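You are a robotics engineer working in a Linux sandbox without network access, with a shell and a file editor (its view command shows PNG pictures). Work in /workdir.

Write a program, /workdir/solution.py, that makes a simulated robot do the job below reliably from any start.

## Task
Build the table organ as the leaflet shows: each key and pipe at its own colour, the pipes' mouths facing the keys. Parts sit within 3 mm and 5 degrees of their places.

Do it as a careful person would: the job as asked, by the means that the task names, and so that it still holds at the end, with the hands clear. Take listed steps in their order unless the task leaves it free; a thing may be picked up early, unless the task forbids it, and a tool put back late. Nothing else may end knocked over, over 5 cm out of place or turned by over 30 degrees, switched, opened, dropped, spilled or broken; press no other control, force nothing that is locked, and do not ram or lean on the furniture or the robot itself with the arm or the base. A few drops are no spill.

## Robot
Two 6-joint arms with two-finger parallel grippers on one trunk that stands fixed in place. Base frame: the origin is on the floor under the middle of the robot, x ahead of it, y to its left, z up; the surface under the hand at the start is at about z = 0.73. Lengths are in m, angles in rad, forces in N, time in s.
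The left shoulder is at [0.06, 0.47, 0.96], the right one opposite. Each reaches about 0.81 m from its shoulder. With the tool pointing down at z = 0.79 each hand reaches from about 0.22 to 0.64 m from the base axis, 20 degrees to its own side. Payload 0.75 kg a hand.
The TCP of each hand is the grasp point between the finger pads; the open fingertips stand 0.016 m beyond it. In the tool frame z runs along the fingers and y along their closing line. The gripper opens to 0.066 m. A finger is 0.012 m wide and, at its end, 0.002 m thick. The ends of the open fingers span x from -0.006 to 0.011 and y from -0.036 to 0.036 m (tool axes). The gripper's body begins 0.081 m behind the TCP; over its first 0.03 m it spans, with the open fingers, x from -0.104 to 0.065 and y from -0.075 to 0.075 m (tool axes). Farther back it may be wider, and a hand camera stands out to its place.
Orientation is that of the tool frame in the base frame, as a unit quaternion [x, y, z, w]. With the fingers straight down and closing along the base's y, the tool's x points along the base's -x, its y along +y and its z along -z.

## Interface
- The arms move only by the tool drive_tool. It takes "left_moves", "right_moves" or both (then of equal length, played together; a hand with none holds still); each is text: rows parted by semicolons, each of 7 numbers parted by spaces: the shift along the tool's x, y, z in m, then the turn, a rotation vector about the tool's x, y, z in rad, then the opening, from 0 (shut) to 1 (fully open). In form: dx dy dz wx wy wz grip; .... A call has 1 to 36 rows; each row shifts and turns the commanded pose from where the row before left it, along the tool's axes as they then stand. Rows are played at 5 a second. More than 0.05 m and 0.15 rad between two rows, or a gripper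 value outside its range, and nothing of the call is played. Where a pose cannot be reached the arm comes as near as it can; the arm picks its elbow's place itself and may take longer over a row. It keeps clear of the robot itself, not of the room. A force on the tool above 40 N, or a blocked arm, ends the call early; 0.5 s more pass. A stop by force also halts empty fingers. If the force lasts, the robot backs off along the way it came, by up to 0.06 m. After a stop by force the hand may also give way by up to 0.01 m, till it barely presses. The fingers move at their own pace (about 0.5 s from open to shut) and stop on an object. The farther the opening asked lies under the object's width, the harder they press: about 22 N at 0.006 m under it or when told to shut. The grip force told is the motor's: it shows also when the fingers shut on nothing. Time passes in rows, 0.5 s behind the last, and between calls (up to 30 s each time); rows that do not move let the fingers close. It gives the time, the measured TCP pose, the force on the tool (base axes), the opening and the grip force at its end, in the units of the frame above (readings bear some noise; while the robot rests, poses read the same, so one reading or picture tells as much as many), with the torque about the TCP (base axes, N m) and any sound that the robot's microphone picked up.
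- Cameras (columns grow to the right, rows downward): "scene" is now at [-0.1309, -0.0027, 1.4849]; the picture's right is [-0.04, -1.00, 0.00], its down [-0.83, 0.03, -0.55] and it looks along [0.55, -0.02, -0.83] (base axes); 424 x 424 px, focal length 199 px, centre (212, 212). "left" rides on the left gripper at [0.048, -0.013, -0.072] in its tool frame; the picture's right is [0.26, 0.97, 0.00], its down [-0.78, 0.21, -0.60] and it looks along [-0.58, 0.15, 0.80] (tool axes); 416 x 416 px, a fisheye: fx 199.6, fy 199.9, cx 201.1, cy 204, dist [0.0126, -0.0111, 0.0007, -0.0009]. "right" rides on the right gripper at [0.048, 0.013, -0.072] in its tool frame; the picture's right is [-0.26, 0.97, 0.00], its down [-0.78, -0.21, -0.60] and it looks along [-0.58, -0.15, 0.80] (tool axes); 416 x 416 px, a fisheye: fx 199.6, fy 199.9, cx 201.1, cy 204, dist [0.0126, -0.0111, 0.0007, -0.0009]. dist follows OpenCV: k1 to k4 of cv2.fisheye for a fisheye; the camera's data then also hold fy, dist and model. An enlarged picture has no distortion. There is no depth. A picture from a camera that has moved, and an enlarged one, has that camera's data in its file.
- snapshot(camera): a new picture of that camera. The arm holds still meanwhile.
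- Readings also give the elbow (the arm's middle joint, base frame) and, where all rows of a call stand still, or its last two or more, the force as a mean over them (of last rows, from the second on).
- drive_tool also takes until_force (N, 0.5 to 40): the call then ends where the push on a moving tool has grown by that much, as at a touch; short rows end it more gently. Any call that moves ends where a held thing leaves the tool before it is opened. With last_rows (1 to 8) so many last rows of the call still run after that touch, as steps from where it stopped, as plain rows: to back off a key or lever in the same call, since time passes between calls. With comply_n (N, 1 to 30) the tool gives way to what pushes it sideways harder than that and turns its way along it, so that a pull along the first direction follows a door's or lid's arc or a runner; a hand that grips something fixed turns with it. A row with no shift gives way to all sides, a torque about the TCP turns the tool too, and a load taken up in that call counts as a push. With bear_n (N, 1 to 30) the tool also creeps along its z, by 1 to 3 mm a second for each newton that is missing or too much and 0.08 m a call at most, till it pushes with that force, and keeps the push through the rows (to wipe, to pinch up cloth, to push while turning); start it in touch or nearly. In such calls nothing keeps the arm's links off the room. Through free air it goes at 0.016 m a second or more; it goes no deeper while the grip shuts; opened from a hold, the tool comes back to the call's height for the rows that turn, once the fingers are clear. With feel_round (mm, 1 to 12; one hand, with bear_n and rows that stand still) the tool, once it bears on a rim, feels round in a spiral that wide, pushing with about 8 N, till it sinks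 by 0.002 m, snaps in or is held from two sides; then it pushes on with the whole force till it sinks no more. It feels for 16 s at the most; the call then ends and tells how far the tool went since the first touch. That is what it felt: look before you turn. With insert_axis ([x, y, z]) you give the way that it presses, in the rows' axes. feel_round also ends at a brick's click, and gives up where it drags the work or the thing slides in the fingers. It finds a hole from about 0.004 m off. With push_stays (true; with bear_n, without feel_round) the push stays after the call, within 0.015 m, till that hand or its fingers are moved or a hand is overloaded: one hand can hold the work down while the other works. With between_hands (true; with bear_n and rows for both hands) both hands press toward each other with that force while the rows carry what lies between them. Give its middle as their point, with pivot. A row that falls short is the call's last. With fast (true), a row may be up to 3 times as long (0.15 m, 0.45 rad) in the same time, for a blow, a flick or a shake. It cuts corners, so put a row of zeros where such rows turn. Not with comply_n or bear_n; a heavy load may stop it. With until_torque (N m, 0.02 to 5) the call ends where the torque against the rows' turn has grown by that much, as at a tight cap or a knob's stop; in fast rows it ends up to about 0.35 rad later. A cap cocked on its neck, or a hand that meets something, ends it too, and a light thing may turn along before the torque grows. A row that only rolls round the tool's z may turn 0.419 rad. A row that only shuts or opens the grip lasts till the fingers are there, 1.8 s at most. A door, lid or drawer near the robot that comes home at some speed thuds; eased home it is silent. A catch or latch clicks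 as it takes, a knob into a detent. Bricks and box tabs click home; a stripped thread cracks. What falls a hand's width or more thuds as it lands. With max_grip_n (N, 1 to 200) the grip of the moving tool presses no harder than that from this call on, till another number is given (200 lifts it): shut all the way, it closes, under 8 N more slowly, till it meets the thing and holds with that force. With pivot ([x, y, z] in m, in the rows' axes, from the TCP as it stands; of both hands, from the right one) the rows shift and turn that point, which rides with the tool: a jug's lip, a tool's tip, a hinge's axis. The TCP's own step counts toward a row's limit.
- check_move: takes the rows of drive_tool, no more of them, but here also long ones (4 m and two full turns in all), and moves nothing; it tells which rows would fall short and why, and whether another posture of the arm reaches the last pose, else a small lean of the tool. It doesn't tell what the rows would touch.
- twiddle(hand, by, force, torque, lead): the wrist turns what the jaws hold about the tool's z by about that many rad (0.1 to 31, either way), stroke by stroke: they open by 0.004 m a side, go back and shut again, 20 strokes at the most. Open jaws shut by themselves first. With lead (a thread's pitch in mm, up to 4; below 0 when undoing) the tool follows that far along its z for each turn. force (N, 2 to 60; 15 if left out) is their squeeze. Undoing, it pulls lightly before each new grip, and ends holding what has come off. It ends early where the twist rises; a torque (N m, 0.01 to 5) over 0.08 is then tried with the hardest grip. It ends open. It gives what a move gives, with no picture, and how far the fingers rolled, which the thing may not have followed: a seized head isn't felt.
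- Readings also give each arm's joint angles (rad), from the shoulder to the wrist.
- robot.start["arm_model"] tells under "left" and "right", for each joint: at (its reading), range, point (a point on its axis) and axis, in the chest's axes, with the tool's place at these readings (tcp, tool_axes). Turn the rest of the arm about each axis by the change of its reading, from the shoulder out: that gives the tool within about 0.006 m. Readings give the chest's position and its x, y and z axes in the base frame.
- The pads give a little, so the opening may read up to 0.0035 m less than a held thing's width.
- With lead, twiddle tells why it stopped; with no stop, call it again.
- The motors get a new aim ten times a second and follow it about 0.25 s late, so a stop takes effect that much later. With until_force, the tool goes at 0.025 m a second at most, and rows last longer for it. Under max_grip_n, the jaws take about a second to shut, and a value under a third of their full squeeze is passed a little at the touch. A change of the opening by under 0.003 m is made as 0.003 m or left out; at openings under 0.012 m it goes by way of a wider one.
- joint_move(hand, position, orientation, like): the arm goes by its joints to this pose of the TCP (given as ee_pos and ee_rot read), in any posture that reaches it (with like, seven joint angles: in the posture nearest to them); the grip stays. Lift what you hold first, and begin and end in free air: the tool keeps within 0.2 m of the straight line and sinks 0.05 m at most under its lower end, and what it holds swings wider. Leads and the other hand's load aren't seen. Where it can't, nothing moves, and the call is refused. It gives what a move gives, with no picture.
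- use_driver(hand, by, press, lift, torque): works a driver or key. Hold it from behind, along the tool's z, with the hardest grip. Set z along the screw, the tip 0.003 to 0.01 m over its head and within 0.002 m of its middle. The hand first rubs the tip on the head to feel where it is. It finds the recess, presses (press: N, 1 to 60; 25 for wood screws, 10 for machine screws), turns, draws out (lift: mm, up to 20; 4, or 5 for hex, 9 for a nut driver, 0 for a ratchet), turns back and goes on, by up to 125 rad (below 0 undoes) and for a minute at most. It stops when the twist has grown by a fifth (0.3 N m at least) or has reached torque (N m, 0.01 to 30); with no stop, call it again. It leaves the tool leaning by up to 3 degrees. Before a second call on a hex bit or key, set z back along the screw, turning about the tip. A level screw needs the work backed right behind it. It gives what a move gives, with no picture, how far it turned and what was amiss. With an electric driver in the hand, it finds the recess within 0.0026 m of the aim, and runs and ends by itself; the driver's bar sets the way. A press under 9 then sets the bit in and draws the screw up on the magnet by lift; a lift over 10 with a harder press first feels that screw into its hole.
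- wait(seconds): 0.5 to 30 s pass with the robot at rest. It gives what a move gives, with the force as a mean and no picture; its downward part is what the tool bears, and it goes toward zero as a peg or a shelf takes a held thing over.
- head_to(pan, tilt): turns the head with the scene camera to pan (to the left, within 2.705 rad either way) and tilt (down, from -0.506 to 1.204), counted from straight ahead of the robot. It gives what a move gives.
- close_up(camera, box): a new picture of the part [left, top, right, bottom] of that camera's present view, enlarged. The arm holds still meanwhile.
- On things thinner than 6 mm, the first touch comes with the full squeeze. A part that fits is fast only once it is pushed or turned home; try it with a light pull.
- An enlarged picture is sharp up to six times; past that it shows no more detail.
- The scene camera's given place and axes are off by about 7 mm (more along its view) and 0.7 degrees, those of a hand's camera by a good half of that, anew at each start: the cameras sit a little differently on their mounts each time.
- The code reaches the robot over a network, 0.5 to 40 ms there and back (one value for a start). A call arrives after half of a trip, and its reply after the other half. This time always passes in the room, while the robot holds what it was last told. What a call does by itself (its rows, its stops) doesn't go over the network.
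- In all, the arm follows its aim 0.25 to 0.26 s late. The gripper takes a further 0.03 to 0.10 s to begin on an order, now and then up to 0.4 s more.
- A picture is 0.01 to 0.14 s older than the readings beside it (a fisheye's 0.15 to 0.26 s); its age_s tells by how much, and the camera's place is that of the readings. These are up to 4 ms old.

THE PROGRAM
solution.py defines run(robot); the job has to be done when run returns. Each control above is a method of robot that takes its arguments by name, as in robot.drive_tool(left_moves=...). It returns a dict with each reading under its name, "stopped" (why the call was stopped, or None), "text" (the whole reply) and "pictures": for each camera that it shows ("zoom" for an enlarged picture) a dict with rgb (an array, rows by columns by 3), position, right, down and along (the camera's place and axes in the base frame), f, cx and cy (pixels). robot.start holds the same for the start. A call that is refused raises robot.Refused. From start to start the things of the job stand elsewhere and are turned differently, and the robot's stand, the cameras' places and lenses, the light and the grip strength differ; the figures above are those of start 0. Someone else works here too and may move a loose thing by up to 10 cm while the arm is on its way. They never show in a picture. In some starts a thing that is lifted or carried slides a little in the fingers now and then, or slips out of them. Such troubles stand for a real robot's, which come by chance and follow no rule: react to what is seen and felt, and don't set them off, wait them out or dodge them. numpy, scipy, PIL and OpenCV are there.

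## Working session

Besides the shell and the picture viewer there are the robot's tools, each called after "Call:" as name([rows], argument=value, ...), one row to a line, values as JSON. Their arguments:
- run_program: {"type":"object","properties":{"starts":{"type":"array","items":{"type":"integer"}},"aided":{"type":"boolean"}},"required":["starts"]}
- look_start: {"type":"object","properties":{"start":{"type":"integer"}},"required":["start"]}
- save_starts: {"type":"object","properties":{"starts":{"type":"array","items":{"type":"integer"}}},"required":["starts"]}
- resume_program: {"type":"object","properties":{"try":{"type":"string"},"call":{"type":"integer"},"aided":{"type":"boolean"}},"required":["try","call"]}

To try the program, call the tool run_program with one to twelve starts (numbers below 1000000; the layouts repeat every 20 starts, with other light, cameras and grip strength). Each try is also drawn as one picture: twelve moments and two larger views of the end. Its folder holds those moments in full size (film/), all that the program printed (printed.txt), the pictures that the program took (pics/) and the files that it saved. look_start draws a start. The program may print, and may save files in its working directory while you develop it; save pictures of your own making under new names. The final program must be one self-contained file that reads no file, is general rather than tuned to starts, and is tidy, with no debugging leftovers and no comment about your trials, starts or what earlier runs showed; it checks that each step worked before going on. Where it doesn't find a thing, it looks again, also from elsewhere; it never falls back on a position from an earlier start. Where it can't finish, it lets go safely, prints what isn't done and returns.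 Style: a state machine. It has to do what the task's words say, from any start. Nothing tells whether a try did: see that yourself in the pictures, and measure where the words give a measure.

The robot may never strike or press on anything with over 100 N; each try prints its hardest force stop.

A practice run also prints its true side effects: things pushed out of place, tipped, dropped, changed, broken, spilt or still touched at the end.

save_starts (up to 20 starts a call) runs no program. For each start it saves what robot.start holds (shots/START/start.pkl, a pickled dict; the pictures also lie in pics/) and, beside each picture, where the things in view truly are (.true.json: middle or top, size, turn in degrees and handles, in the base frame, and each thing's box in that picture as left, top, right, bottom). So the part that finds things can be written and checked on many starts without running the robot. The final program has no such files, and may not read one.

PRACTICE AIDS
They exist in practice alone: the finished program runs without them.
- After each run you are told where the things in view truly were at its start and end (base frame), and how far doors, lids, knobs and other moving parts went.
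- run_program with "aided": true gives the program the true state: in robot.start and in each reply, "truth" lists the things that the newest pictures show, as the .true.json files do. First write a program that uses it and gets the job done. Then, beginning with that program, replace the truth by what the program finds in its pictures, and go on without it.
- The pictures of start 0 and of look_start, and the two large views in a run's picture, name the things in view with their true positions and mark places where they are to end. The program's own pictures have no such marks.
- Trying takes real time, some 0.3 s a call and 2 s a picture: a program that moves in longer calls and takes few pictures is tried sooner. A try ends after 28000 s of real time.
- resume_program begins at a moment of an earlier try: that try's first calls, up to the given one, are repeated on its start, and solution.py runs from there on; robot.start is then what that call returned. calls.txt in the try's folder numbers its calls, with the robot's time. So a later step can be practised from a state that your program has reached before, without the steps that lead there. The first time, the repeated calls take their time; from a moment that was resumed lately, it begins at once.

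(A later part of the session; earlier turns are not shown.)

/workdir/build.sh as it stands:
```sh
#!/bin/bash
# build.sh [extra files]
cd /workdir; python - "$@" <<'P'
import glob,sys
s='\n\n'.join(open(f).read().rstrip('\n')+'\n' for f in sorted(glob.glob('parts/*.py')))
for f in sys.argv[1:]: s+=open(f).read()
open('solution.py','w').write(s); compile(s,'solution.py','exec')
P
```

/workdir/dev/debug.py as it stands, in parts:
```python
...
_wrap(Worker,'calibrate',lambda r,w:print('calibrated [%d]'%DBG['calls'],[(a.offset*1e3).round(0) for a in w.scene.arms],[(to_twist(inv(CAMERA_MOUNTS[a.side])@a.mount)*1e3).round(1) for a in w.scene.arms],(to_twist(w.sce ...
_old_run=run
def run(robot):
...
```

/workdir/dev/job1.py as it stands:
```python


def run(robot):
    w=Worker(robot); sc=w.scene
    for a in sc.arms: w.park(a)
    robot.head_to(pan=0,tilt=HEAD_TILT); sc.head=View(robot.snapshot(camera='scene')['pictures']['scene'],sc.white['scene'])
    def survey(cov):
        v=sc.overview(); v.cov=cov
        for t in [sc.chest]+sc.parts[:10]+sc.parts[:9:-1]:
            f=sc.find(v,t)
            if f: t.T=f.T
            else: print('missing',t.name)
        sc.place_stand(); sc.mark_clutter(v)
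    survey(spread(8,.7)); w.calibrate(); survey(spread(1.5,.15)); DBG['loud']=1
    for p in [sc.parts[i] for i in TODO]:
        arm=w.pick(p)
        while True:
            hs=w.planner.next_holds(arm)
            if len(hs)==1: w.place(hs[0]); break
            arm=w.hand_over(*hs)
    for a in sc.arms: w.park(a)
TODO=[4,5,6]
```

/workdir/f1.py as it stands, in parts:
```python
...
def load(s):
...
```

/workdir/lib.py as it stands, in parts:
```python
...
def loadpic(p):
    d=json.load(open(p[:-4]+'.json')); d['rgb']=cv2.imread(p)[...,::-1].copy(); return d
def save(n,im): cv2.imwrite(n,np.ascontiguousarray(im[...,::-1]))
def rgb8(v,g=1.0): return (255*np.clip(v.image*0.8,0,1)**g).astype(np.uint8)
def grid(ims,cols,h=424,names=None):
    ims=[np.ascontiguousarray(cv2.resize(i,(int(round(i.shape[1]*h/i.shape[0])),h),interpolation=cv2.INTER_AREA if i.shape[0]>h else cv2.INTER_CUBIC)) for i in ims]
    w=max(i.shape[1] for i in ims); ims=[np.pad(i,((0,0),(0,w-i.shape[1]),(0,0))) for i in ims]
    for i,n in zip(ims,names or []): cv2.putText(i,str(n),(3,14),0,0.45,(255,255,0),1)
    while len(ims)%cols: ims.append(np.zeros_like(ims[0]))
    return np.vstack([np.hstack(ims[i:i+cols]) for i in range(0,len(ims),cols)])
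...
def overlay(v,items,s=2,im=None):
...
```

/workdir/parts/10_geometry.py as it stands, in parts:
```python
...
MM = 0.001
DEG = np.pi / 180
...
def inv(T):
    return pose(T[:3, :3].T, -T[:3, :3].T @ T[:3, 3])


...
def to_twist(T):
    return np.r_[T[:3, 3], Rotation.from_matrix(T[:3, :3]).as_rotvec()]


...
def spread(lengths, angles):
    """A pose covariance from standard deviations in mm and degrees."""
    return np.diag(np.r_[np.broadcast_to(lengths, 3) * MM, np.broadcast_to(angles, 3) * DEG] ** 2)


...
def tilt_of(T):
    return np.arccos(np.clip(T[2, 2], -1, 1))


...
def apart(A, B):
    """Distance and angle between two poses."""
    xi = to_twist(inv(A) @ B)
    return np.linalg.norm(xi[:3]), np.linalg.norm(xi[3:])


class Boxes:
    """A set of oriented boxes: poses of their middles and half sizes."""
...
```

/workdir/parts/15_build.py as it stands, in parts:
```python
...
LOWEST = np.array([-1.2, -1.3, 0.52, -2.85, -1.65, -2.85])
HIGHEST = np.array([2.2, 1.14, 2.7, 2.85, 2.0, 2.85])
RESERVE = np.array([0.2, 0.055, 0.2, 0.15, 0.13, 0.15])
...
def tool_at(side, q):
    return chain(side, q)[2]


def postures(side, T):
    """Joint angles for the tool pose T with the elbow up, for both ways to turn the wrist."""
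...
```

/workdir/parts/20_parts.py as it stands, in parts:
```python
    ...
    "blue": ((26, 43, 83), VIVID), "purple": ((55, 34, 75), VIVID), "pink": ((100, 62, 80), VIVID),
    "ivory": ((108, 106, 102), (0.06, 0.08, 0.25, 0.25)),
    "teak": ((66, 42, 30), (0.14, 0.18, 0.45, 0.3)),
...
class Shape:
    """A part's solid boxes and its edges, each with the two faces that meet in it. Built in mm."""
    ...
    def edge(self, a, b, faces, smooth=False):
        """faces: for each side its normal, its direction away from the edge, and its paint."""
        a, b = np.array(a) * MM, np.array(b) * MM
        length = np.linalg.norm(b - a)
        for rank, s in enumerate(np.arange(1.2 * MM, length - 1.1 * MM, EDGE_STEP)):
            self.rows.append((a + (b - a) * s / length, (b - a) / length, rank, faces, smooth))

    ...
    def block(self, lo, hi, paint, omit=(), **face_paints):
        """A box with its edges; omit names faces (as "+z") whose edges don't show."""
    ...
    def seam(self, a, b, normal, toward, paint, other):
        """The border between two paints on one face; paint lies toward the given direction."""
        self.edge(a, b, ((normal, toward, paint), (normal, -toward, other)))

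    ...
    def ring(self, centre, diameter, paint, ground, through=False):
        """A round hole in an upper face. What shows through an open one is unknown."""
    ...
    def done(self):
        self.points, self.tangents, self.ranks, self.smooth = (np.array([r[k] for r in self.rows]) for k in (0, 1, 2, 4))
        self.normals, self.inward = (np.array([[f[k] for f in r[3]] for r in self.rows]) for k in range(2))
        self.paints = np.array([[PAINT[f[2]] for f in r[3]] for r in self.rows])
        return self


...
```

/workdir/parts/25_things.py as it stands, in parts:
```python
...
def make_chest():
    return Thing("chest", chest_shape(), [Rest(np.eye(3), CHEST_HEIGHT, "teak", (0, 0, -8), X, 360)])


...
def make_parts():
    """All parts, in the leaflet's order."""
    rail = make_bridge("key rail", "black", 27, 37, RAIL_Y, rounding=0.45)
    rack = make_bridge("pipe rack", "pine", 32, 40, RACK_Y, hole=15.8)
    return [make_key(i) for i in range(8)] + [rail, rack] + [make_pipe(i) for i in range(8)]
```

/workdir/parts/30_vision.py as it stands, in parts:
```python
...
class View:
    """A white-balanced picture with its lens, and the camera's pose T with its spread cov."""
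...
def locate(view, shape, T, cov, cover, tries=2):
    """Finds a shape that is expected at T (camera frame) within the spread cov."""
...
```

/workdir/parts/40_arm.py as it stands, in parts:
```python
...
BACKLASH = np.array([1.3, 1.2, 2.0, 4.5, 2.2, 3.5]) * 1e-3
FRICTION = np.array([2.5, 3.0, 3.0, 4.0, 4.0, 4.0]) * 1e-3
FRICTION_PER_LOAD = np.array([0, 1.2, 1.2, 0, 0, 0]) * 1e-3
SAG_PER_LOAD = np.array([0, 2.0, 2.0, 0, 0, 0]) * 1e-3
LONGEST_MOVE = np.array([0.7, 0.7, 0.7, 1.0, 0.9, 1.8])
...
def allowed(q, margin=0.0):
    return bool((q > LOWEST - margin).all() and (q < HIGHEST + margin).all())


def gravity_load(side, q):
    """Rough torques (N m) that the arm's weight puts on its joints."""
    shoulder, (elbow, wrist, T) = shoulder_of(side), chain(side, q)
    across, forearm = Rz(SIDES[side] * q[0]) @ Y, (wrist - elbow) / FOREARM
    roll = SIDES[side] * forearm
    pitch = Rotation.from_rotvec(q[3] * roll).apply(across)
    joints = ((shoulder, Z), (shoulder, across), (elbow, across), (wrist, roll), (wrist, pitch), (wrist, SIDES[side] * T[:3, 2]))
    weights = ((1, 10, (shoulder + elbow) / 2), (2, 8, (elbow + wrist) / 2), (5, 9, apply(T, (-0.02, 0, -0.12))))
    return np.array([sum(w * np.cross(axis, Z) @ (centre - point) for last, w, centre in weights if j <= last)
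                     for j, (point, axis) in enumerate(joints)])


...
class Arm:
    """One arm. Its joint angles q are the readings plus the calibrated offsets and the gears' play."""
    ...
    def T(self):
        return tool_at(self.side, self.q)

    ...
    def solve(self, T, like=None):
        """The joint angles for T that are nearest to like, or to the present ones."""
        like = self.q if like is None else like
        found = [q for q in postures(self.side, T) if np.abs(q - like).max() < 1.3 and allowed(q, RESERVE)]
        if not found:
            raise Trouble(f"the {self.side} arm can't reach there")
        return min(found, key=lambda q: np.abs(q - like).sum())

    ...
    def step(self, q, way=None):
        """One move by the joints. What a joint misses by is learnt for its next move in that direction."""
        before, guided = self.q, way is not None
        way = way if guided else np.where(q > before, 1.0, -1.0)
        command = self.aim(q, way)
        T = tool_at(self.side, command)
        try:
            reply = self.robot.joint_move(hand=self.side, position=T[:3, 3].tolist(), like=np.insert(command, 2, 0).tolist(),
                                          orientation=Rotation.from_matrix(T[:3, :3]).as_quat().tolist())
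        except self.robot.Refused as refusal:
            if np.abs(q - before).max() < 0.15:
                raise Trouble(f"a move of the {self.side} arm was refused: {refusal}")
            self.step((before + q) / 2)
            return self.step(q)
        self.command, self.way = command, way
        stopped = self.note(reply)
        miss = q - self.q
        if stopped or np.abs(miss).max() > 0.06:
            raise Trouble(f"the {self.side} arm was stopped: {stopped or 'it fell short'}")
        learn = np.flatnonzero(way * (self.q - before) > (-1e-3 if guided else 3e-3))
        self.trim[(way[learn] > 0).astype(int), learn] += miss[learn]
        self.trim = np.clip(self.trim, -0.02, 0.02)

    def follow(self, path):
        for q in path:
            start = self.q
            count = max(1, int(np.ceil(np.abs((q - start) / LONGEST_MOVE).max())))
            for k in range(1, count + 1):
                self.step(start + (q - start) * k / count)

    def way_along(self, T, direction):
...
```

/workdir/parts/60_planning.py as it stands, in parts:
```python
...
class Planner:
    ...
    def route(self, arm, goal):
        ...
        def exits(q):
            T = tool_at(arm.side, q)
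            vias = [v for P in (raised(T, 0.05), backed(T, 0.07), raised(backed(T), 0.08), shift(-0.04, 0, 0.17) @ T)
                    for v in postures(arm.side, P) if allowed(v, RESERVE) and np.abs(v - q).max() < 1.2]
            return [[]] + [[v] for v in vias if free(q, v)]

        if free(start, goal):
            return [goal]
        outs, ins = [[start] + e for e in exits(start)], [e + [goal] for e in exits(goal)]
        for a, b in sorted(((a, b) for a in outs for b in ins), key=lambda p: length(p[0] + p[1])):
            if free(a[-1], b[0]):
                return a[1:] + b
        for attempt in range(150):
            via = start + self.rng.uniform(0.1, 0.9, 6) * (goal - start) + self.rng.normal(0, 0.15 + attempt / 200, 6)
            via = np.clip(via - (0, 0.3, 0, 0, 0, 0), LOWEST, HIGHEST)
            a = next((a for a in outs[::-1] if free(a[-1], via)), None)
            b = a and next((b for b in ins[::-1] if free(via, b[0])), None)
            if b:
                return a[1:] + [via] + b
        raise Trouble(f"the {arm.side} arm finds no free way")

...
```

```bash
cd /workdir && ls runs/011_start5 && tail -40 runs/011_start5/calls.txt | cut -c1-260 && python - <<'P'
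exec(open('lib.py').read())
L=pickle.load(open('runs/011_start5/log.pkl','rb'))
np.set_printoptions(precision=3)
for m in L['moves']: print(m[5],m[0],m[1],((m[3]-m[1])*1e3).round(0),np.sign(m[3]-m[2]))
for f in L['fits']: print(f['pic'],f['name'],'%.2f'%f['share'],f['found'],end=' | ')
P
```

```text
calls.txt
film
film.png
log.pkl
pics
printed.txt
solution.py
1 2.0 s joint_move
2 3.5 s joint_move
3 4.8 s joint_move
4 6.2 s joint_move
5 7.6 s joint_move
6 8.9 s joint_move
7 10.3 s joint_move
8 11.4 s head_to
9 11.4 s snapshot
10 11.4 s close_up
11 11.4 s close_up
12 11.4 s close_up
13 14.6 s joint_move
14 16.0 s joint_move
15 16.9 s joint_move
16 16.9 s snapshot
17 18.3 s joint_move
18 19.6 s joint_move
19 21.0 s joint_move
20 21.0 s snapshot
21 23.2 s joint_move
22 25.0 s joint_move
23 25.0 s snapshot
24 26.8 s joint_move
25 28.1 s joint_move
26 29.4 s joint_move
27 30.8 s joint_move
28 32.2 s joint_move
29 32.2 s snapshot
30 34.3 s joint_move
31 34.3 s snapshot
32 36.1 s joint_move
33 37.5 s joint_move
34 37.5 s snapshot
35 39.6 s joint_move
1 left [0.271 0.12  1.07  0.047 1.43  0.422] [ 0. 33. -6. -4. 14.  3.] [-1. -1.  1.  1. -1. -1.]
2 left [-0.408 -0.262  1.155  0.081  1.208 -0.099] [ 1. 21. -2.  2. 10.  1.] [-1. -1.  1.  1. -1. -1.]
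3 left [-0.67  -0.389  1.747 -0.009  1.773 -0.673] [ 4. 15.  1.  2. -7.  6.] [-1. -1.  1. -1.  1. -1.]
4 right [ 0.334 -0.18   1.258  0.224  1.162  0.635] [ 0. 24. 14. -4.  9. -1.] [-1. -1. -1.  1. -1. -1.]
5 right [-0.015 -0.387  1.144  0.439  0.609  0.596] [ 0. 16. 11.  2.  8. -0.] [-1. -1. -1.  1. -1. -1.]
6 right [-0.343 -0.368  1.452  0.21   1.199 -0.038] [-1.  5.  1.  9. -3. -1.] [-1.  1.  1. -1.  1. -1.]
7 right [-0.669 -0.387  1.744 -0.014  1.772 -0.671] [-0. 16.  2.  4. -6.  1.] [-1. -1.  1. -1.  1. -1.]
13 left [ 0.029 -0.23   1.87   0.031  1.167 -0.37 ] [ 2.  5.  0. -6.  7.  3.] [ 1.  1.  1.  1. -1.  1.]
14 left [ 0.715 -0.093  1.993  0.068  0.585 -0.09 ] [ 2.  7. -1. -6.  9.  5.] [ 1.  1.  1.  1. -1.  1.]
15 left [ 0.71  -0.025  2.097  0.089  0.412 -0.124] [ 1.  7. -3.  0. 11.  0.] [-1.  1.  1.  1. -1. -1.]
17 left [ 0.71  -0.11   1.97   0.05   0.605 -0.09 ] [ 1. 26. 17.  8. -2. -5.] [ 0. -1. -1. -1.  1.  1.]
18 left [ 0.731  0.353  1.382  0.012  0.994 -0.722] [-2.  6. 18.  1. -3. 11.] [ 1.  1. -1. -1.  1. -1.]
19 left [ 0.754  0.796  0.794 -0.018  1.384 -1.352] [-2. 10. 17.  2. -6.  4.] [ 1.  1. -1. -1.  1. -1.]
21 left [ 0.822  0.35   1.497 -0.171  0.828  0.22 ] [-3. 37. -1.  4.  6. -4.] [ 1. -1.  1. -1. -1.  1.]
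22 left [ 0.891 -0.059  2.176 -0.326  0.299  1.775] [-1. 25. -2.  2.  9.  3.] [ 1. -1.  1. -1. -1.  1.]
24 left [ 0.369 -0.17   2.012 -0.222  0.808  0.962] [ 4. 21. 19. -2. -7.  8.] [-1. -1. -1.  1.  1. -1.]
25 left [-0.152 -0.277  1.87  -0.125  1.3    0.151] [-1. 21. 16.  2. -4. -0.] [-1. -1. -1.  1.  1. -1.]
26 left [-0.666 -0.389  1.733 -0.035  1.787 -0.646] [ 2. 14. 17. -2. -9.  5.] [-1. -1. -1.  1.  1. -1.]
27 right [-0.021 -0.05   1.77   0.013  1.186 -0.351] [ 1.  6.  1. -2.  7. -3.] [ 1.  1.  1.  1. -1.  1.]
28 right [ 0.619  0.275  1.797  0.031  0.619 -0.044] [ 5.  6.  2. -6.  5.  7.] [ 1.  1.  1.  1. -1.  1.]
30 right [ 0.685  0.454  1.41  -0.041  1.114  1.335] [-1.  9. 13.  1. -1. -5.] [ 1.  1. -1. -1.  1.  1.]
32 right [0.706 0.307 1.86  0.058 0.423 1.934] [ -3.  33.  -1.   5.   7. -14.] [ 1. -1.  1.  1. -1.  1.]
33 right [ 0.729  0.182  2.299  0.13  -0.26   2.542] [  2.  27.  -5.  18.  11. -18.] [ 1. -1.  1.  1. -1.  1.]
35 right [0.7   0.224 2.123 0.097 0.018 1.197] [   6.    7.   15. -187.   -9.  195.] [-1.  1. -1. -1.  1. -1.]
12 chest 0.64 250 | 12 chest 0.96 403 | 12 red key 0.88 57 | 12 orange key 0.97 75 | 12 yellow key 0.93 69 | 12 green key 0.96 67 | 12 teal key 0.89 74 | 12 blue key 0.90 72 | 12 purple key 0.99 76 | 12 pink key 0.91 43 | 12 key rail 1.00 201 | 12 pipe rack 1.00 297 | 12 pink pipe 0.78 60 | 12 purple pipe 0.78 67 | 12 blue pipe 0.83 52 | 12 teal pipe 0.78 82 | 12 green pipe 0.79 58 | 12 yellow pipe 0.80 86 | 12 orange pipe 0.86 85 | 12 red pipe 0.87 99 | 16 chest 0.67 125 | 20 chest 0.89 297 | 23 chest 0.80 194 | 29 chest 0.97 186 | 31 chest 0.99 263 | 34 chest 0.95 246 | 
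```

```bash
cd /workdir && cat > fric.py <<'P'
exec(open('lib.py').read())
np.set_printoptions(precision=2)
rows=[]
for r in sys.argv[1:]:
    L=pickle.load(open(r+'/log.pkl','rb')); calls=[l.split()[-1] for l in open(r+'/calls.txt')]
    for m in L['moves']:
        if m[5]<=len(calls) and calls[m[5]-1]=='joint_move' and np.abs(m[3]-m[1]).max()<0.06: rows.append((m[3]-m[1],m[3]-m[2],gravity_load(m[0],m[3]),m[4],m[0]))
E,D,G=(np.array([r[k] for r in rows]) for k in range(3))
for j in range(6):
  for lo,hi in((0.004,0.03),(0.03,9)):
    k=(np.abs(D[:,j])>lo)&(np.abs(D[:,j])<hi); w=np.sign(D[k,j]); g=G[k,j]
    if k.sum()<8: continue
    A=np.c_[np.ones(k.sum()),g,-w,-w*np.abs(g)]
    x=np.linalg.solve(A.T@A+np.diag([1e-3,.02,1e-3,.02]),A.T@E[k,j]*1e3); print(j,lo,k.sum(),'const,sag,fric,fric/load',x,'rms %.1f'%np.std(E[k,j]*1e3-A@x),'load',g.min().round(1),g.max().round(1))
P
python fric.py runs/011_start5
```

```text
0 0.03 17 const,sag,fric,fric/load [0.93 0.   0.06 0.  ] rms 2.0 load 0.0 0.0
1 0.03 21 const,sag,fric,fric/load [3.68 2.43 1.12 1.73] rms 1.2 load 2.3 9.7
2 0.03 21 const,sag,fric,fric/load [-13.84   5.23  -3.32   2.92] rms 1.9 load 2.8 4.3
3 0.03 19 const,sag,fric,fric/load [  2.39   2.02   2.9  -11.31] rms 5.3 load -0.1 0.2
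4 0.03 23 const,sag,fric,fric/load [-0.68  6.84  6.03 -0.02] rms 2.1 load 0.1 0.7
5 0.03 22 const,sag,fric,fric/load [  0.91 -34.61   1.87  20.37] rms 5.2 load -0.0 0.1
```

```bash
cd /workdir && python - <<'P'
import re
f='parts/40_arm.py'; s=open(f).read()
s=s.replace("FRICTION = np.array([2.5, 3.0, 3.0, 4.0, 4.0, 4.0]) * 1e-3","FRICTION = np.array([1.5, 1.1, 2.0, 3.0, 6.0, 3.0]) * 1e-3")
s=s.replace("FRICTION_PER_LOAD = np.array([0, 1.2, 1.2, 0, 0, 0]) * 1e-3","FRICTION_PER_LOAD = np.array([0, 1.7, 1.6, 0, 0, 0]) * 1e-3")
s=s.replace("SAG_PER_LOAD = np.array([0, 2.0, 2.0, 0, 0, 0]) * 1e-3","SAG_PER_LOAD = np.array([0, 2.95, 1.8, 0, 5.0, 0]) * 1e-3")
s=s.replace("""            for k in range(1, count + 1):
                self.step(start + (q - start) * k / count)
""","""            for k in range(1, count):
                self.step(partway(start, q, k / count))
            self.step(q)
""")
s=s.replace("self.step((before + q) / 2)","self.step(partway(before, q, 0.5))")
s=s.replace('''def gravity_load(side, q):''','''def partway(a, b, t):
    """Joint angles between two others, kept off the straight wrist, where a pose doesn't tell the two rolls apart."""
    q = a + (b - a) * t
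    q[4] = np.copysign(max(abs(q[4]), STRAIGHT_WRIST), q[4])
    return q


def gravity_load(side, q):''')
s=s.replace("SWEEP = ","STRAIGHT_WRIST = 0.15\nSWEEP = ")
open(f,'w').write(s)
f='parts/60_planning.py'; s=open(f).read()
s=s.replace("for v in postures(arm.side, P) if allowed(v, RESERVE) and np.abs(v - q).max() < 1.2]","for v in postures(arm.side, P) if allowed(v, RESERVE) and np.abs(v - q).max() < 1.2 and abs(v[4]) > STRAIGHT_WRIST]")
s=s.replace("via = np.clip(via - (0, 0.3, 0, 0, 0, 0), LOWEST, HIGHEST)","via = partway(start, np.clip(via - (0, 0.3, 0, 0, 0, 0), LOWEST, HIGHEST), 1)")
open(f,'w').write(s)
f='dev/debug.py'; s=open(f).read()
s=s.replace('''_old_run=run''','''_old_drive=Arm.drive
_old_run=run''')
open(f,'w').write(s)
P
./build.sh dev/job1.py dev/debug.py
```

```text
(no output)
```

Call:
run_program(starts=[5], aided=true)

```text
start 5: the program ran to its end; ended at 58 s after 55 calls; force stops 1, the hardest at 58 N; side effects: none; picture: runs/012_start5/film.png
truly, at the start (base frame, m): organ wind chest middle [0.493, -0.05, 0.769], turned -90.0 degrees; black key rail middle [0.265, -0.043, 0.748], turned -96.0 degrees; pipe rack board middle [0.352, -0.054, 0.75], turned -98.0 degrees; red organ key middle [0.494, -0.343, 0.738], turned -112.0 degrees; orange organ key middle [0.376, -0.391, 0.738], turned -99.0 degrees; yellow organ key middle [0.425, -0.525, 0.738], turned -41.0 degrees; green organ key middle [0.359, -0.256, 0.738], turned 88.0 degrees; teal organ key middle [0.282, -0.376, 0.738], turned -8.0 degrees; blue organ key middle [0.49, -0.453, 0.738], turned 179.0 degrees; purple organ key middle [0.369, -0.327, 0.738], turned -97.0 degrees; pink organ key middle [0.469, -0.266, 0.738], turned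 78.0 degrees; red lipped organ pipe middle [0.455, 0.23, 0.841], turned -88.0 degrees; orange lipped organ pipe middle [0.467, 0.346, 0.833], turned -110.0 degrees; yellow lipped organ pipe middle [0.449, 0.172, 0.825], turned -91.0 degrees; green lipped organ pipe middle [0.461, 0.287, 0.821], turned -76.0 degrees; teal lipped organ pipe middle [0.389, 0.295, 0.815], turned -102.0 degrees
truly, at the end (base frame, m): organ wind chest middle [0.493, -0.05, 0.769], turned -90.0 degrees; black key rail middle [0.265, -0.043, 0.748], turned -96.0 degrees; pipe rack board middle [0.352, -0.054, 0.75], turned -98.0 degrees; red organ key middle [0.494, -0.343, 0.738], turned -112.0 degrees; orange organ key middle [0.376, -0.391, 0.738], turned -99.0 degrees; yellow organ key middle [0.425, -0.525, 0.738], turned -41.0 degrees; green organ key middle [0.359, -0.256, 0.738], turned 88.0 degrees; teal organ key middle [0.28, -0.375, 0.738], turned -8.0 degrees; blue organ key middle [0.49, -0.453, 0.738], turned 179.0 degrees; purple organ key middle [0.369, -0.327, 0.738], turned -97.0 degrees; pink organ key middle [0.469, -0.266, 0.738], turned 78.0 degrees; red lipped organ pipe middle [0.455, 0.23, 0.841], turned -88.0 degrees; orange lipped organ pipe middle [0.467, 0.346, 0.833], turned -110.0 degrees; yellow lipped organ pipe middle [0.449, 0.172, 0.825], turned -91.0 degrees; green lipped organ pipe middle [0.461, 0.287, 0.821], turned -76.0 degrees; teal lipped organ pipe middle [0.389, 0.295, 0.815], turned -102.0 degrees
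calibrated [41] [array([ -9.,  -6.,  -2.,  16.,  -7., -12.]), array([ -6.,   5.,  -3.,   7., -17.,   9.])] [array([-3.3, -2.1, -3.5,  2.1, -0.6,  5.4]), array([ 0.1, -1. , -3.2, -4.2,  2.1,  1.7])] [  3.1   6.3   6.7 -12.7   3.7  -0.5] [497.7  -50.25] -90.0
[44 47s] teal key: right tip[ 0. 10.  5.] z[ 0.   0.4 -0.9] x[-0.  -0.9 -0.4] q[ 0.1  0.3  2.6  1.3  0.4 -2.6] gap16 cost0.39
  STOPPED 54 drive_tool stopped in row 1 (right hand): the force on the tool passed its limit at 58 N (the readings are from after the stop); the commanded pose is now the measured one
Traceback (most recent call last):
  File "solution.py", line 1581, in run
    try: _old_run(Spy(robot))
         ~~~~~~~~^^^^^^^^^^^^
  File "solution.py", line 1514, in run
    arm=w.pick(p)
  File "solution.py", line 1433, in pick
    self.close_on(hold, part, carried(ON_TABLE, pose(part.T[:3, :3])))
    ~~~~~~~~~~~~~^^^^^^^^^^^^^^^^^^^^^^^^^^^^^^^^^^^^^^^^^^^^^^^^^^^^^
  File "solution.py", line 1552, in new
    r=old(*a,**k); after(r,*a,**k); return r
  File "solution.py", line 1412, in close_on
    raise Trouble(f"the fingers missed the {part.name}")
<run_path>.Trouble: the fingers missed the teal key
real 44s cpu 8s
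```

```bash
cd /workdir && cat > show.py <<'P'
exec(open('lib.py').read())
import os
run=glob.glob('runs/%03d_*'%int(sys.argv[1]))[0]; L=pickle.load(open(run+'/log.pkl','rb'))
TH={t.name:t for t in make_parts()+[make_chest()]}
def picfile(n): return glob.glob(run+'/pics/%03d_*.png'%n)[0]
def viewof(n):
    f=picfile(n); cam=os.path.basename(f)[4:-4]; cam='scene' if cam=='zoom' else cam
    return View(loadpic(f),L['fits'][0]['white'][cam])
if __name__=='__main__':
    ims=[];names=[]
    for n in map(int,sys.argv[2].split(',')):
        v=viewof(n); F=[f for f in L['fits'] if f['pic']==n]; s=832/v.image.shape[0]
        ims.append(overlay(v,[(TH[f['name']].shape,f['T'],Boxes(*f['cover'])) for f in F],s)); names.append('%d '%n+' '.join('%s %.2f'%(f['name'][:7],f['share']) for f in F))
    c=int(sys.argv[3]) if len(sys.argv)>3 else min(3,len(ims))
    save('tmp/show.png',grid(ims,c,min(832,1500//c),names))
P
ls runs/012_start5/pics | grep png | tail -8; tail -12 runs/012_start5/calls.txt; python - <<'P'
exec(open('lib.py').read())
L=pickle.load(open('runs/012_start5/log.pkl','rb'))
np.set_printoptions(precision=3)
for m in L['moves'][-9:]: print(m[5],m[0],m[1],((m[3]-m[1])*1e3).round(0),np.sign(m[3]-m[2]),m[6], tool_at(m[0],m[3])[:3,3])
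for f in L['fits'][-4:]: print(f['pic'],f['name'],'%.2f'%f['share'],f['found'],(f['cam']@f['T'])[:3,3],f['truth'][0][:3,3])
P
```

```text
045_right.png
049_zoom.png
050_zoom.png
051_zoom.png
052_zoom.png
058_right.png
060_right.png
062_right.png
44 46.9 s close_up
45 49.9 s joint_move
46 51.2 s joint_move
47 52.7 s joint_move
48 53.8 s drive_tool
49 53.8 s snapshot
50 54.8 s joint_move
51 54.8 s snapshot
52 55.9 s joint_move
53 55.9 s snapshot
54 56.8 s drive_tool
55 57.7 s drive_tool
40 right [-0.656 -0.384  1.717 -0.01   1.798 -0.667] [ 8. 15. 16. -3. -5.  3.] [-1. -1. -1. -1.  1.  1.] [0.4, -0.1, -3.8] [ 0.248 -0.616  1.123]
45 right [-0.486 -0.456  2.091  0.616  1.121 -1.068] [ -0.  16.   2. -11.   4.   3.] [ 1. -1.  1.  1. -1. -1.] [4.6, -1.7, 2.9] [ 0.372 -0.519  1.077]
46 right [ 0.016 -0.586  2.467  0.437  1.245 -1.599] [-3. 13. -0.  0. -3.  1.] [ 1. -1.  1. -1.  1. -1.] [5.2, 0.7, 1.0] [ 0.238 -0.388  0.966]
47 right [ 0.018  0.09   2.623  0.899  0.56  -2.248] [ -0.   3.  -7. -11.   8.  11.] [ 1.  1.  1.  1. -1. -1.] [0.8, 0.0, 2.9] [ 0.28  -0.383  0.799]
48 right [ 0.018  0.09   2.623  0.899  0.56  -2.248] [-0.  4. -2.  3.  1. -6.] [ 0.  1.  1.  1. -1. -1.] [0.8, -0.4, 2.9] [ 0.28  -0.383  0.798]
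50 right [ 0.077  0.25   2.598  1.164  0.454 -2.492] [-4.  2.  9. -6.  6.  3.] [ 1.  1. -1.  1. -1. -1.] [-3.1, -1.2, 2.8] [ 0.286 -0.372  0.765]
52 right [ 0.12   0.335  2.589  1.349  0.415 -2.638] [-12.  -4.  10.  -2.   8.  -5.] [ 1.  1. -1.  1. -1. -1.] [-9.8, -11.8, 29.8] [ 0.287 -0.365  0.749]
54 right [ 0.12   0.335  2.589  1.349  0.415 -2.638] [-7. -8. 17. -2.  7.  9.] [ 1. -1.  1.  0. -1.  1.] [0.3, 1.9, 0.9] [ 0.284 -0.364  0.749]
55 right [ 0.114  0.327  2.607  1.347  0.422 -2.629] [ -1.   0.   0.   3.   3. -12.] [-1.  0.  0.  1.  1. -1.] [1.7, 0.6, 0.3] [ 0.285 -0.364  0.749]
44 red pipe 0.89 97 [0.462 0.231 0.735] [0.456 0.23  0.736]
49 teal key 0.96 115 [ 0.288 -0.375  0.727] [ 0.282 -0.376  0.73 ]
51 teal key 0.78 130 [ 0.287 -0.375  0.724] [ 0.282 -0.376  0.73 ]
53 teal key 0.62 118 [ 0.288 -0.374  0.725] [ 0.282 -0.376  0.73 ]
```

```bash
cd /workdir && python - <<'P'
s=open('show.py').read()
s=s.replace("def picfile(n): return glob.glob(run+'/pics/%03d_*.png'%n)[0]","""_pc=[int(l.split()[0]) for l in open(run+'/calls.txt') if l.split()[-1] in('snapshot','close_up')]
_pf=[f for f in sorted(glob.glob(run+'/pics/*.png'),key=lambda f:int(os.path.basename(f).split('_')[0])) if not os.path.basename(f).startswith('000')]
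assert len(_pc)==len(_pf),(len(_pc),len(_pf))
def picfile(n): return _pf[_pc.index(n)]""")
s=s.replace("cam=os.path.basename(f)[4:-4]","cam=os.path.basename(f)[:-4].split('_')[1]")
open('show.py','w').write(s)
P
python show.py 12 49,51,53
```

```text
(no output)
```

View /workdir/tmp/show.png

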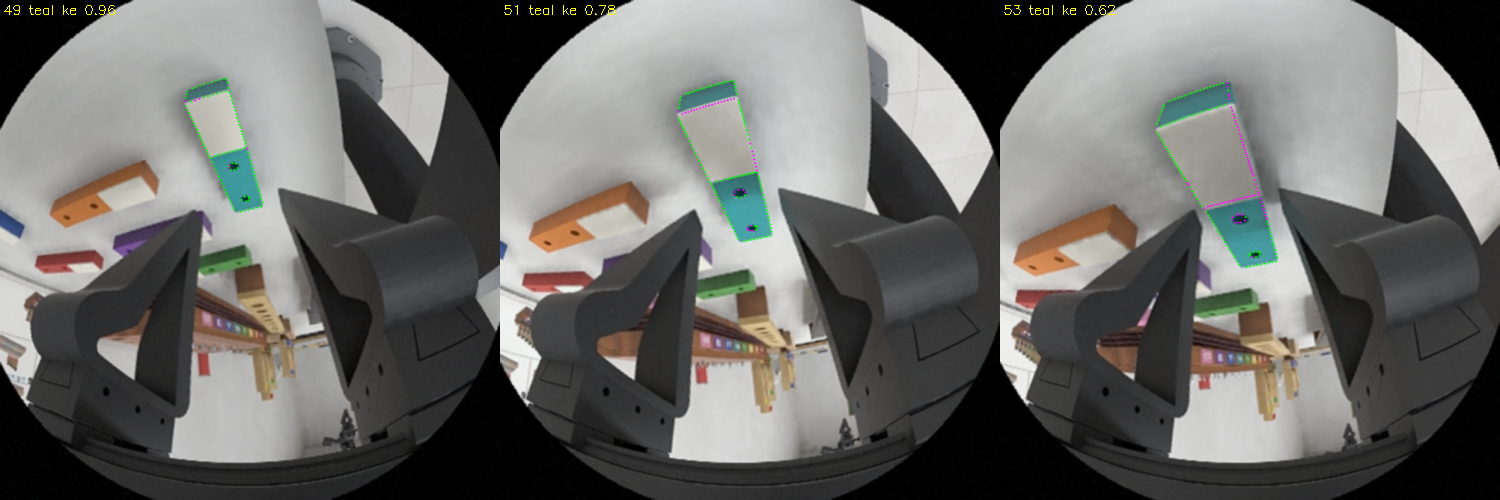

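```bash
cd /workdir && cat > t8.py <<'P'
import sys; sys.argv=['',12]
exec(open('show.py').read().split("if __name__")[0])
np.set_printoptions(precision=1)
ims=[]
for n in (49,51,53):
    v=viewof(n); f=[f for f in L['fits'] if f['pic']==n][0]; sh=TH['teal key'].shape; cov=Boxes(*f['cover'])
    g=locate(v,sh,f['T'],spread(10,5),cov,tries=4); print(n,g.share,g.found,(f['cam']@g.T)[:3,3]*1e3,to_twist(inv(f['T0'])@g.T)/np.r_[[MM]*3,[DEG]*3],np.sqrt(np.diag(g.cov))/np.r_[[MM]*3,[DEG]*3])
    im=overlay(v,[(sh,g.T,cov)],4); ims.append(im[200:960,400:1000])
print(loadpic(picfile(53)).keys(),{k:x for k,x in loadpic(picfile(53)).items() if k!='rgb'})
save('tmp/show.png',grid(ims,3,630))
P
python t8.py
```

```text
49 0.975 117 [ 288.  -375.4  727.3] [ 2.6 -0.5 -2.3 -0.1 -0.3 -0.1] [0.3 0.3 0.4 0.4 1.2 0.2]
51 0.6748466257668712 110 [ 287.5 -373.6  721.8] [-0.6  1.8 -5.5  1.6  1.2 -0.2] [0.2 0.2 0.3 0.2 0.9 0.2]
53 0.6223404255319149 117 [ 287.5 -374.   725.2] [0.4 0.9 1.5 2.2 1.4 0.7] [0.2 0.2 0.2 0.2 0.8 0.2]
dict_keys(['position', 'right', 'down', 'along', 'f', 'cx', 'cy', 'fy', 'dist', 'model', 'age_s', 'rgb']) {'position': [0.2652, -0.4372, 0.7953], 'right': [-0.9316, 0.3502, 0.0971], 'down': [0.2527, 0.4326, 0.8654], 'along': [0.2611, 0.8308, -0.4915], 'f': 199.6, 'cx': 201.1, 'cy': 204.0, 'fy': 199.9, 'dist': [0.0126, -0.0111, 0.0007, -0.0009], 'model': 'fisheye', 'age_s': 0.206}
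```

View /workdir/tmp/show.png

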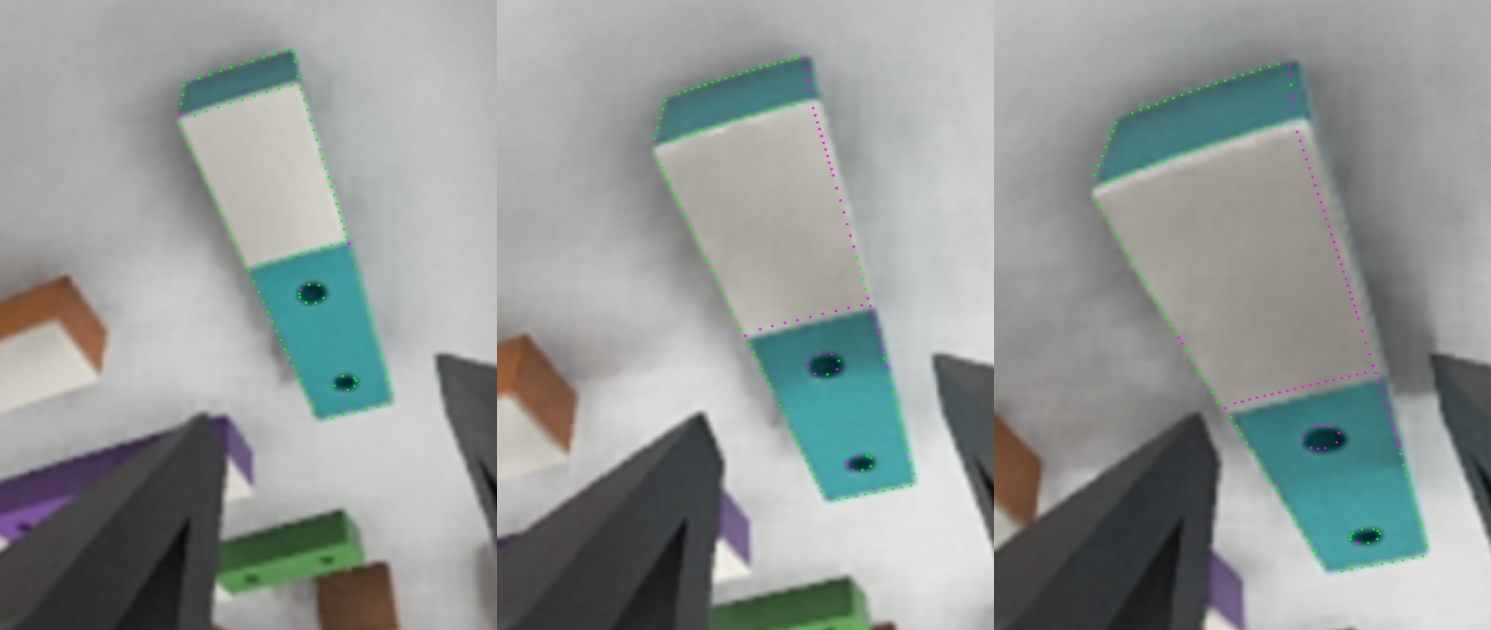

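```bash
cd /workdir && for s in 0 3 5 9 12; do python -c "
import json
for c in ('left','right','scene'):
    d=json.load(open('shots/$s/pics/000_%s.json'%c)); print(c,d['f'],d['cx'],d['cy'],end=' | ')
print()"; done; cat > t8.py <<'P'
import sys; sys.argv=['',12]
exec(open('show.py').read().split("if __name__")[0])
ims=[]
for n in (51,53):
    v=viewof(n); im=cv2.resize(rgb8(v,0.8),None,fx=6,fy=6,interpolation=cv2.INTER_CUBIC); ims.append(im[330:1400,720:1480])
save('tmp/show.png',grid(ims,2,1000))
P
python t8.py
```

```text
left 199.6 201.1 204.0 | right 199.6 201.1 204.0 | scene 199.0 212.0 212.0 | 
left 199.6 201.1 204.0 | right 199.6 201.1 204.0 | scene 219.7 212.0 212.0 | 
left 199.6 201.1 204.0 | right 199.6 201.1 204.0 | scene 200.2 212.0 212.0 | 
left 199.6 201.1 204.0 | right 199.6 201.1 204.0 | scene 168.2 212.0 212.0 | 
left 199.6 201.1 204.0 | right 199.6 201.1 204.0 | scene 190.7 212.0 212.0 | 
```

View /workdir/tmp/show.png

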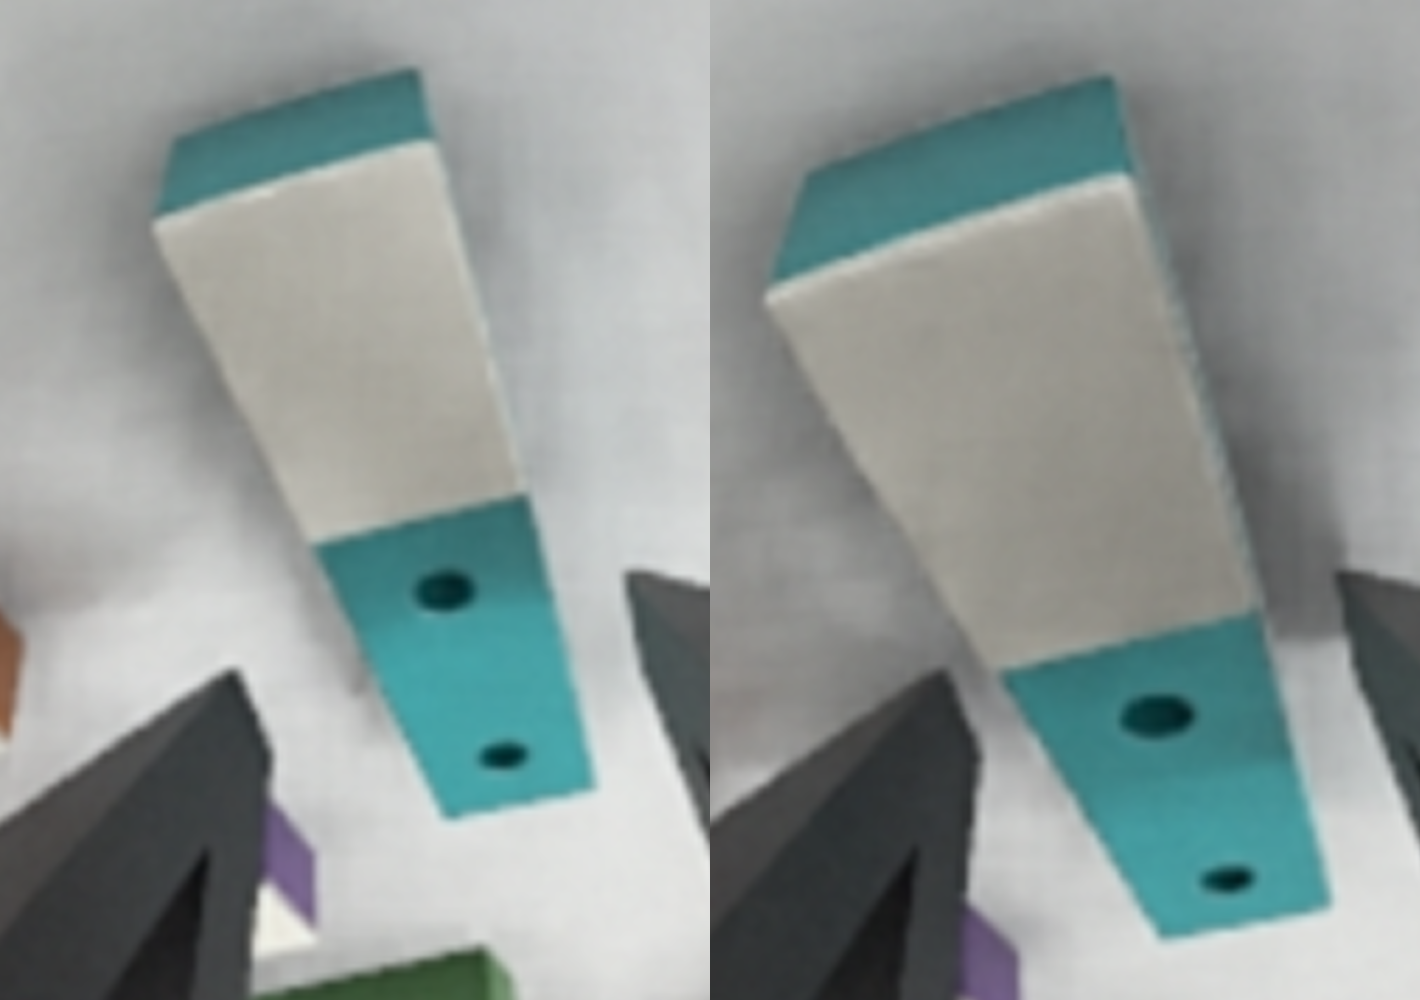

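```bash
cd /workdir && sed -i 's/"ivory": ((108, 106, 102), (0.06, 0.08, 0.25, 0.25))/"ivory": ((108, 106, 102), (0.07, 0.1, 0.55, 0.25))/' parts/20_parts.py && cat > t8.py <<'P'
import sys; sys.argv=['',12]
exec(open('show.py').read().split("if __name__")[0])
np.set_printoptions(precision=1)
def mk(w=10,body=15,top=16,seam=-9.5,front=-44,wi=10,h1=2,h2=32,d=5.3,back=44,colour='teal'):
    s = Shape()
    s.block((-w, -44, 0), (w, back, body), colour, omit=("+z",))
    s.block((-wi, front, body), (wi, seam, top), "ivory", omit=("-z", "+y"), left=colour, right=colour, front=colour)
    s.seam((-wi, seam, top), (wi, seam, top), Z, -Y, "ivory", colour)
    for side in (-1, 1):
        s.edge((w * side, -9.5, body), (w * side, back, body), ((Z, -side * X, colour), (side * X, -Z, colour)))
    s.edge((-w, back, body), (w, back, body), ((Z, -Y, colour), (Y, -Z, colour)))
    for y in (h1, h2): s.ring((0, y, body), d, "dark", colour)
    return s.done()
ims=[];V=[]
for n in (49,51,53):
    v=viewof(n); f=[f for f in L['fits'] if f['pic']==n][0]; sh=TH['teal key'].shape; cov=Boxes(*f['cover'])
    g=locate(v,sh,f['T0'],spread(5,3),cov,tries=4); print(n,g.share,g.found,(f['cam']@g.T)[:3,3]*1e3,to_twist(inv(f['T0'])@g.T)/np.r_[[MM]*3,[DEG]*3],np.sqrt(np.diag(g.cov))/np.r_[[MM]*3,[DEG]*3])
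    V.append([v,g.T,cov,(g.T,spread(5,2)),f['cam']])
P=dict(w=10,body=15,top=16,seam=-9.5,front=-44,wi=10,h1=2,h2=32,d=5.3)
VV=[x[:4] for x in V]
for r in (3,2,1.5): P=ba(mk,P,VV,reach=r)
for (v,T,cov,_),x in zip(VV,V):
    print((x[4]@T)[:3,3]*1e3,tilt_of(x[4]@T)/DEG)
    im=overlay(v,[(mk(**P),T,cov)],4); ims.append(im[200:960,400:1000])
save('tmp/show.png',grid(ims,3,630))
P
python t8.py
```

```text
49 0.9666666666666667 116 [ 287.9 -375.4  727.3] [ 2.5 -0.5 -2.2 -0.2 -0.3 -0.1] [0.3 0.3 0.4 0.4 1.1 0.2]
51 0.7844311377245509 131 [ 287.  -374.9  723.7] [-1.   0.5 -3.6 -0.4  0.2 -0.7] [0.2 0.2 0.2 0.2 0.7 0.1]
53 0.7736842105263158 147 [ 286.8 -375.3  727. ] [-0.1 -0.5  3.3 -0.   0.1 -0.2] [0.1 0.1 0.1 0.2 0.5 0.1]
w=9.97(0.10) body=14.37(0.46) top=15.83(0.45) seam=-10.20(0.48) front=-44.93(0.25) wi=9.85(0.15) h1=1.65(0.39) h2=32.03(0.31) d=5.50(0.17) rms 0.155 n 383
w=9.96(0.10) body=14.37(0.46) top=15.83(0.45) seam=-10.20(0.48) front=-44.93(0.25) wi=9.85(0.15) h1=1.64(0.39) h2=32.03(0.31) d=5.50(0.17) rms 0.157 n 385
w=9.97(0.10) body=14.37(0.46) top=15.84(0.45) seam=-10.20(0.48) front=-44.93(0.25) wi=9.85(0.15) h1=1.65(0.39) h2=32.03(0.31) d=5.50(0.17) rms 0.156 n 384
[ 287.7 -376.   728.7] 0.9184211336871637
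[ 286.8 -375.2  724.7] 0.7826735761536927
[ 286.7 -375.5  727.7] 0.4866417156116914
```

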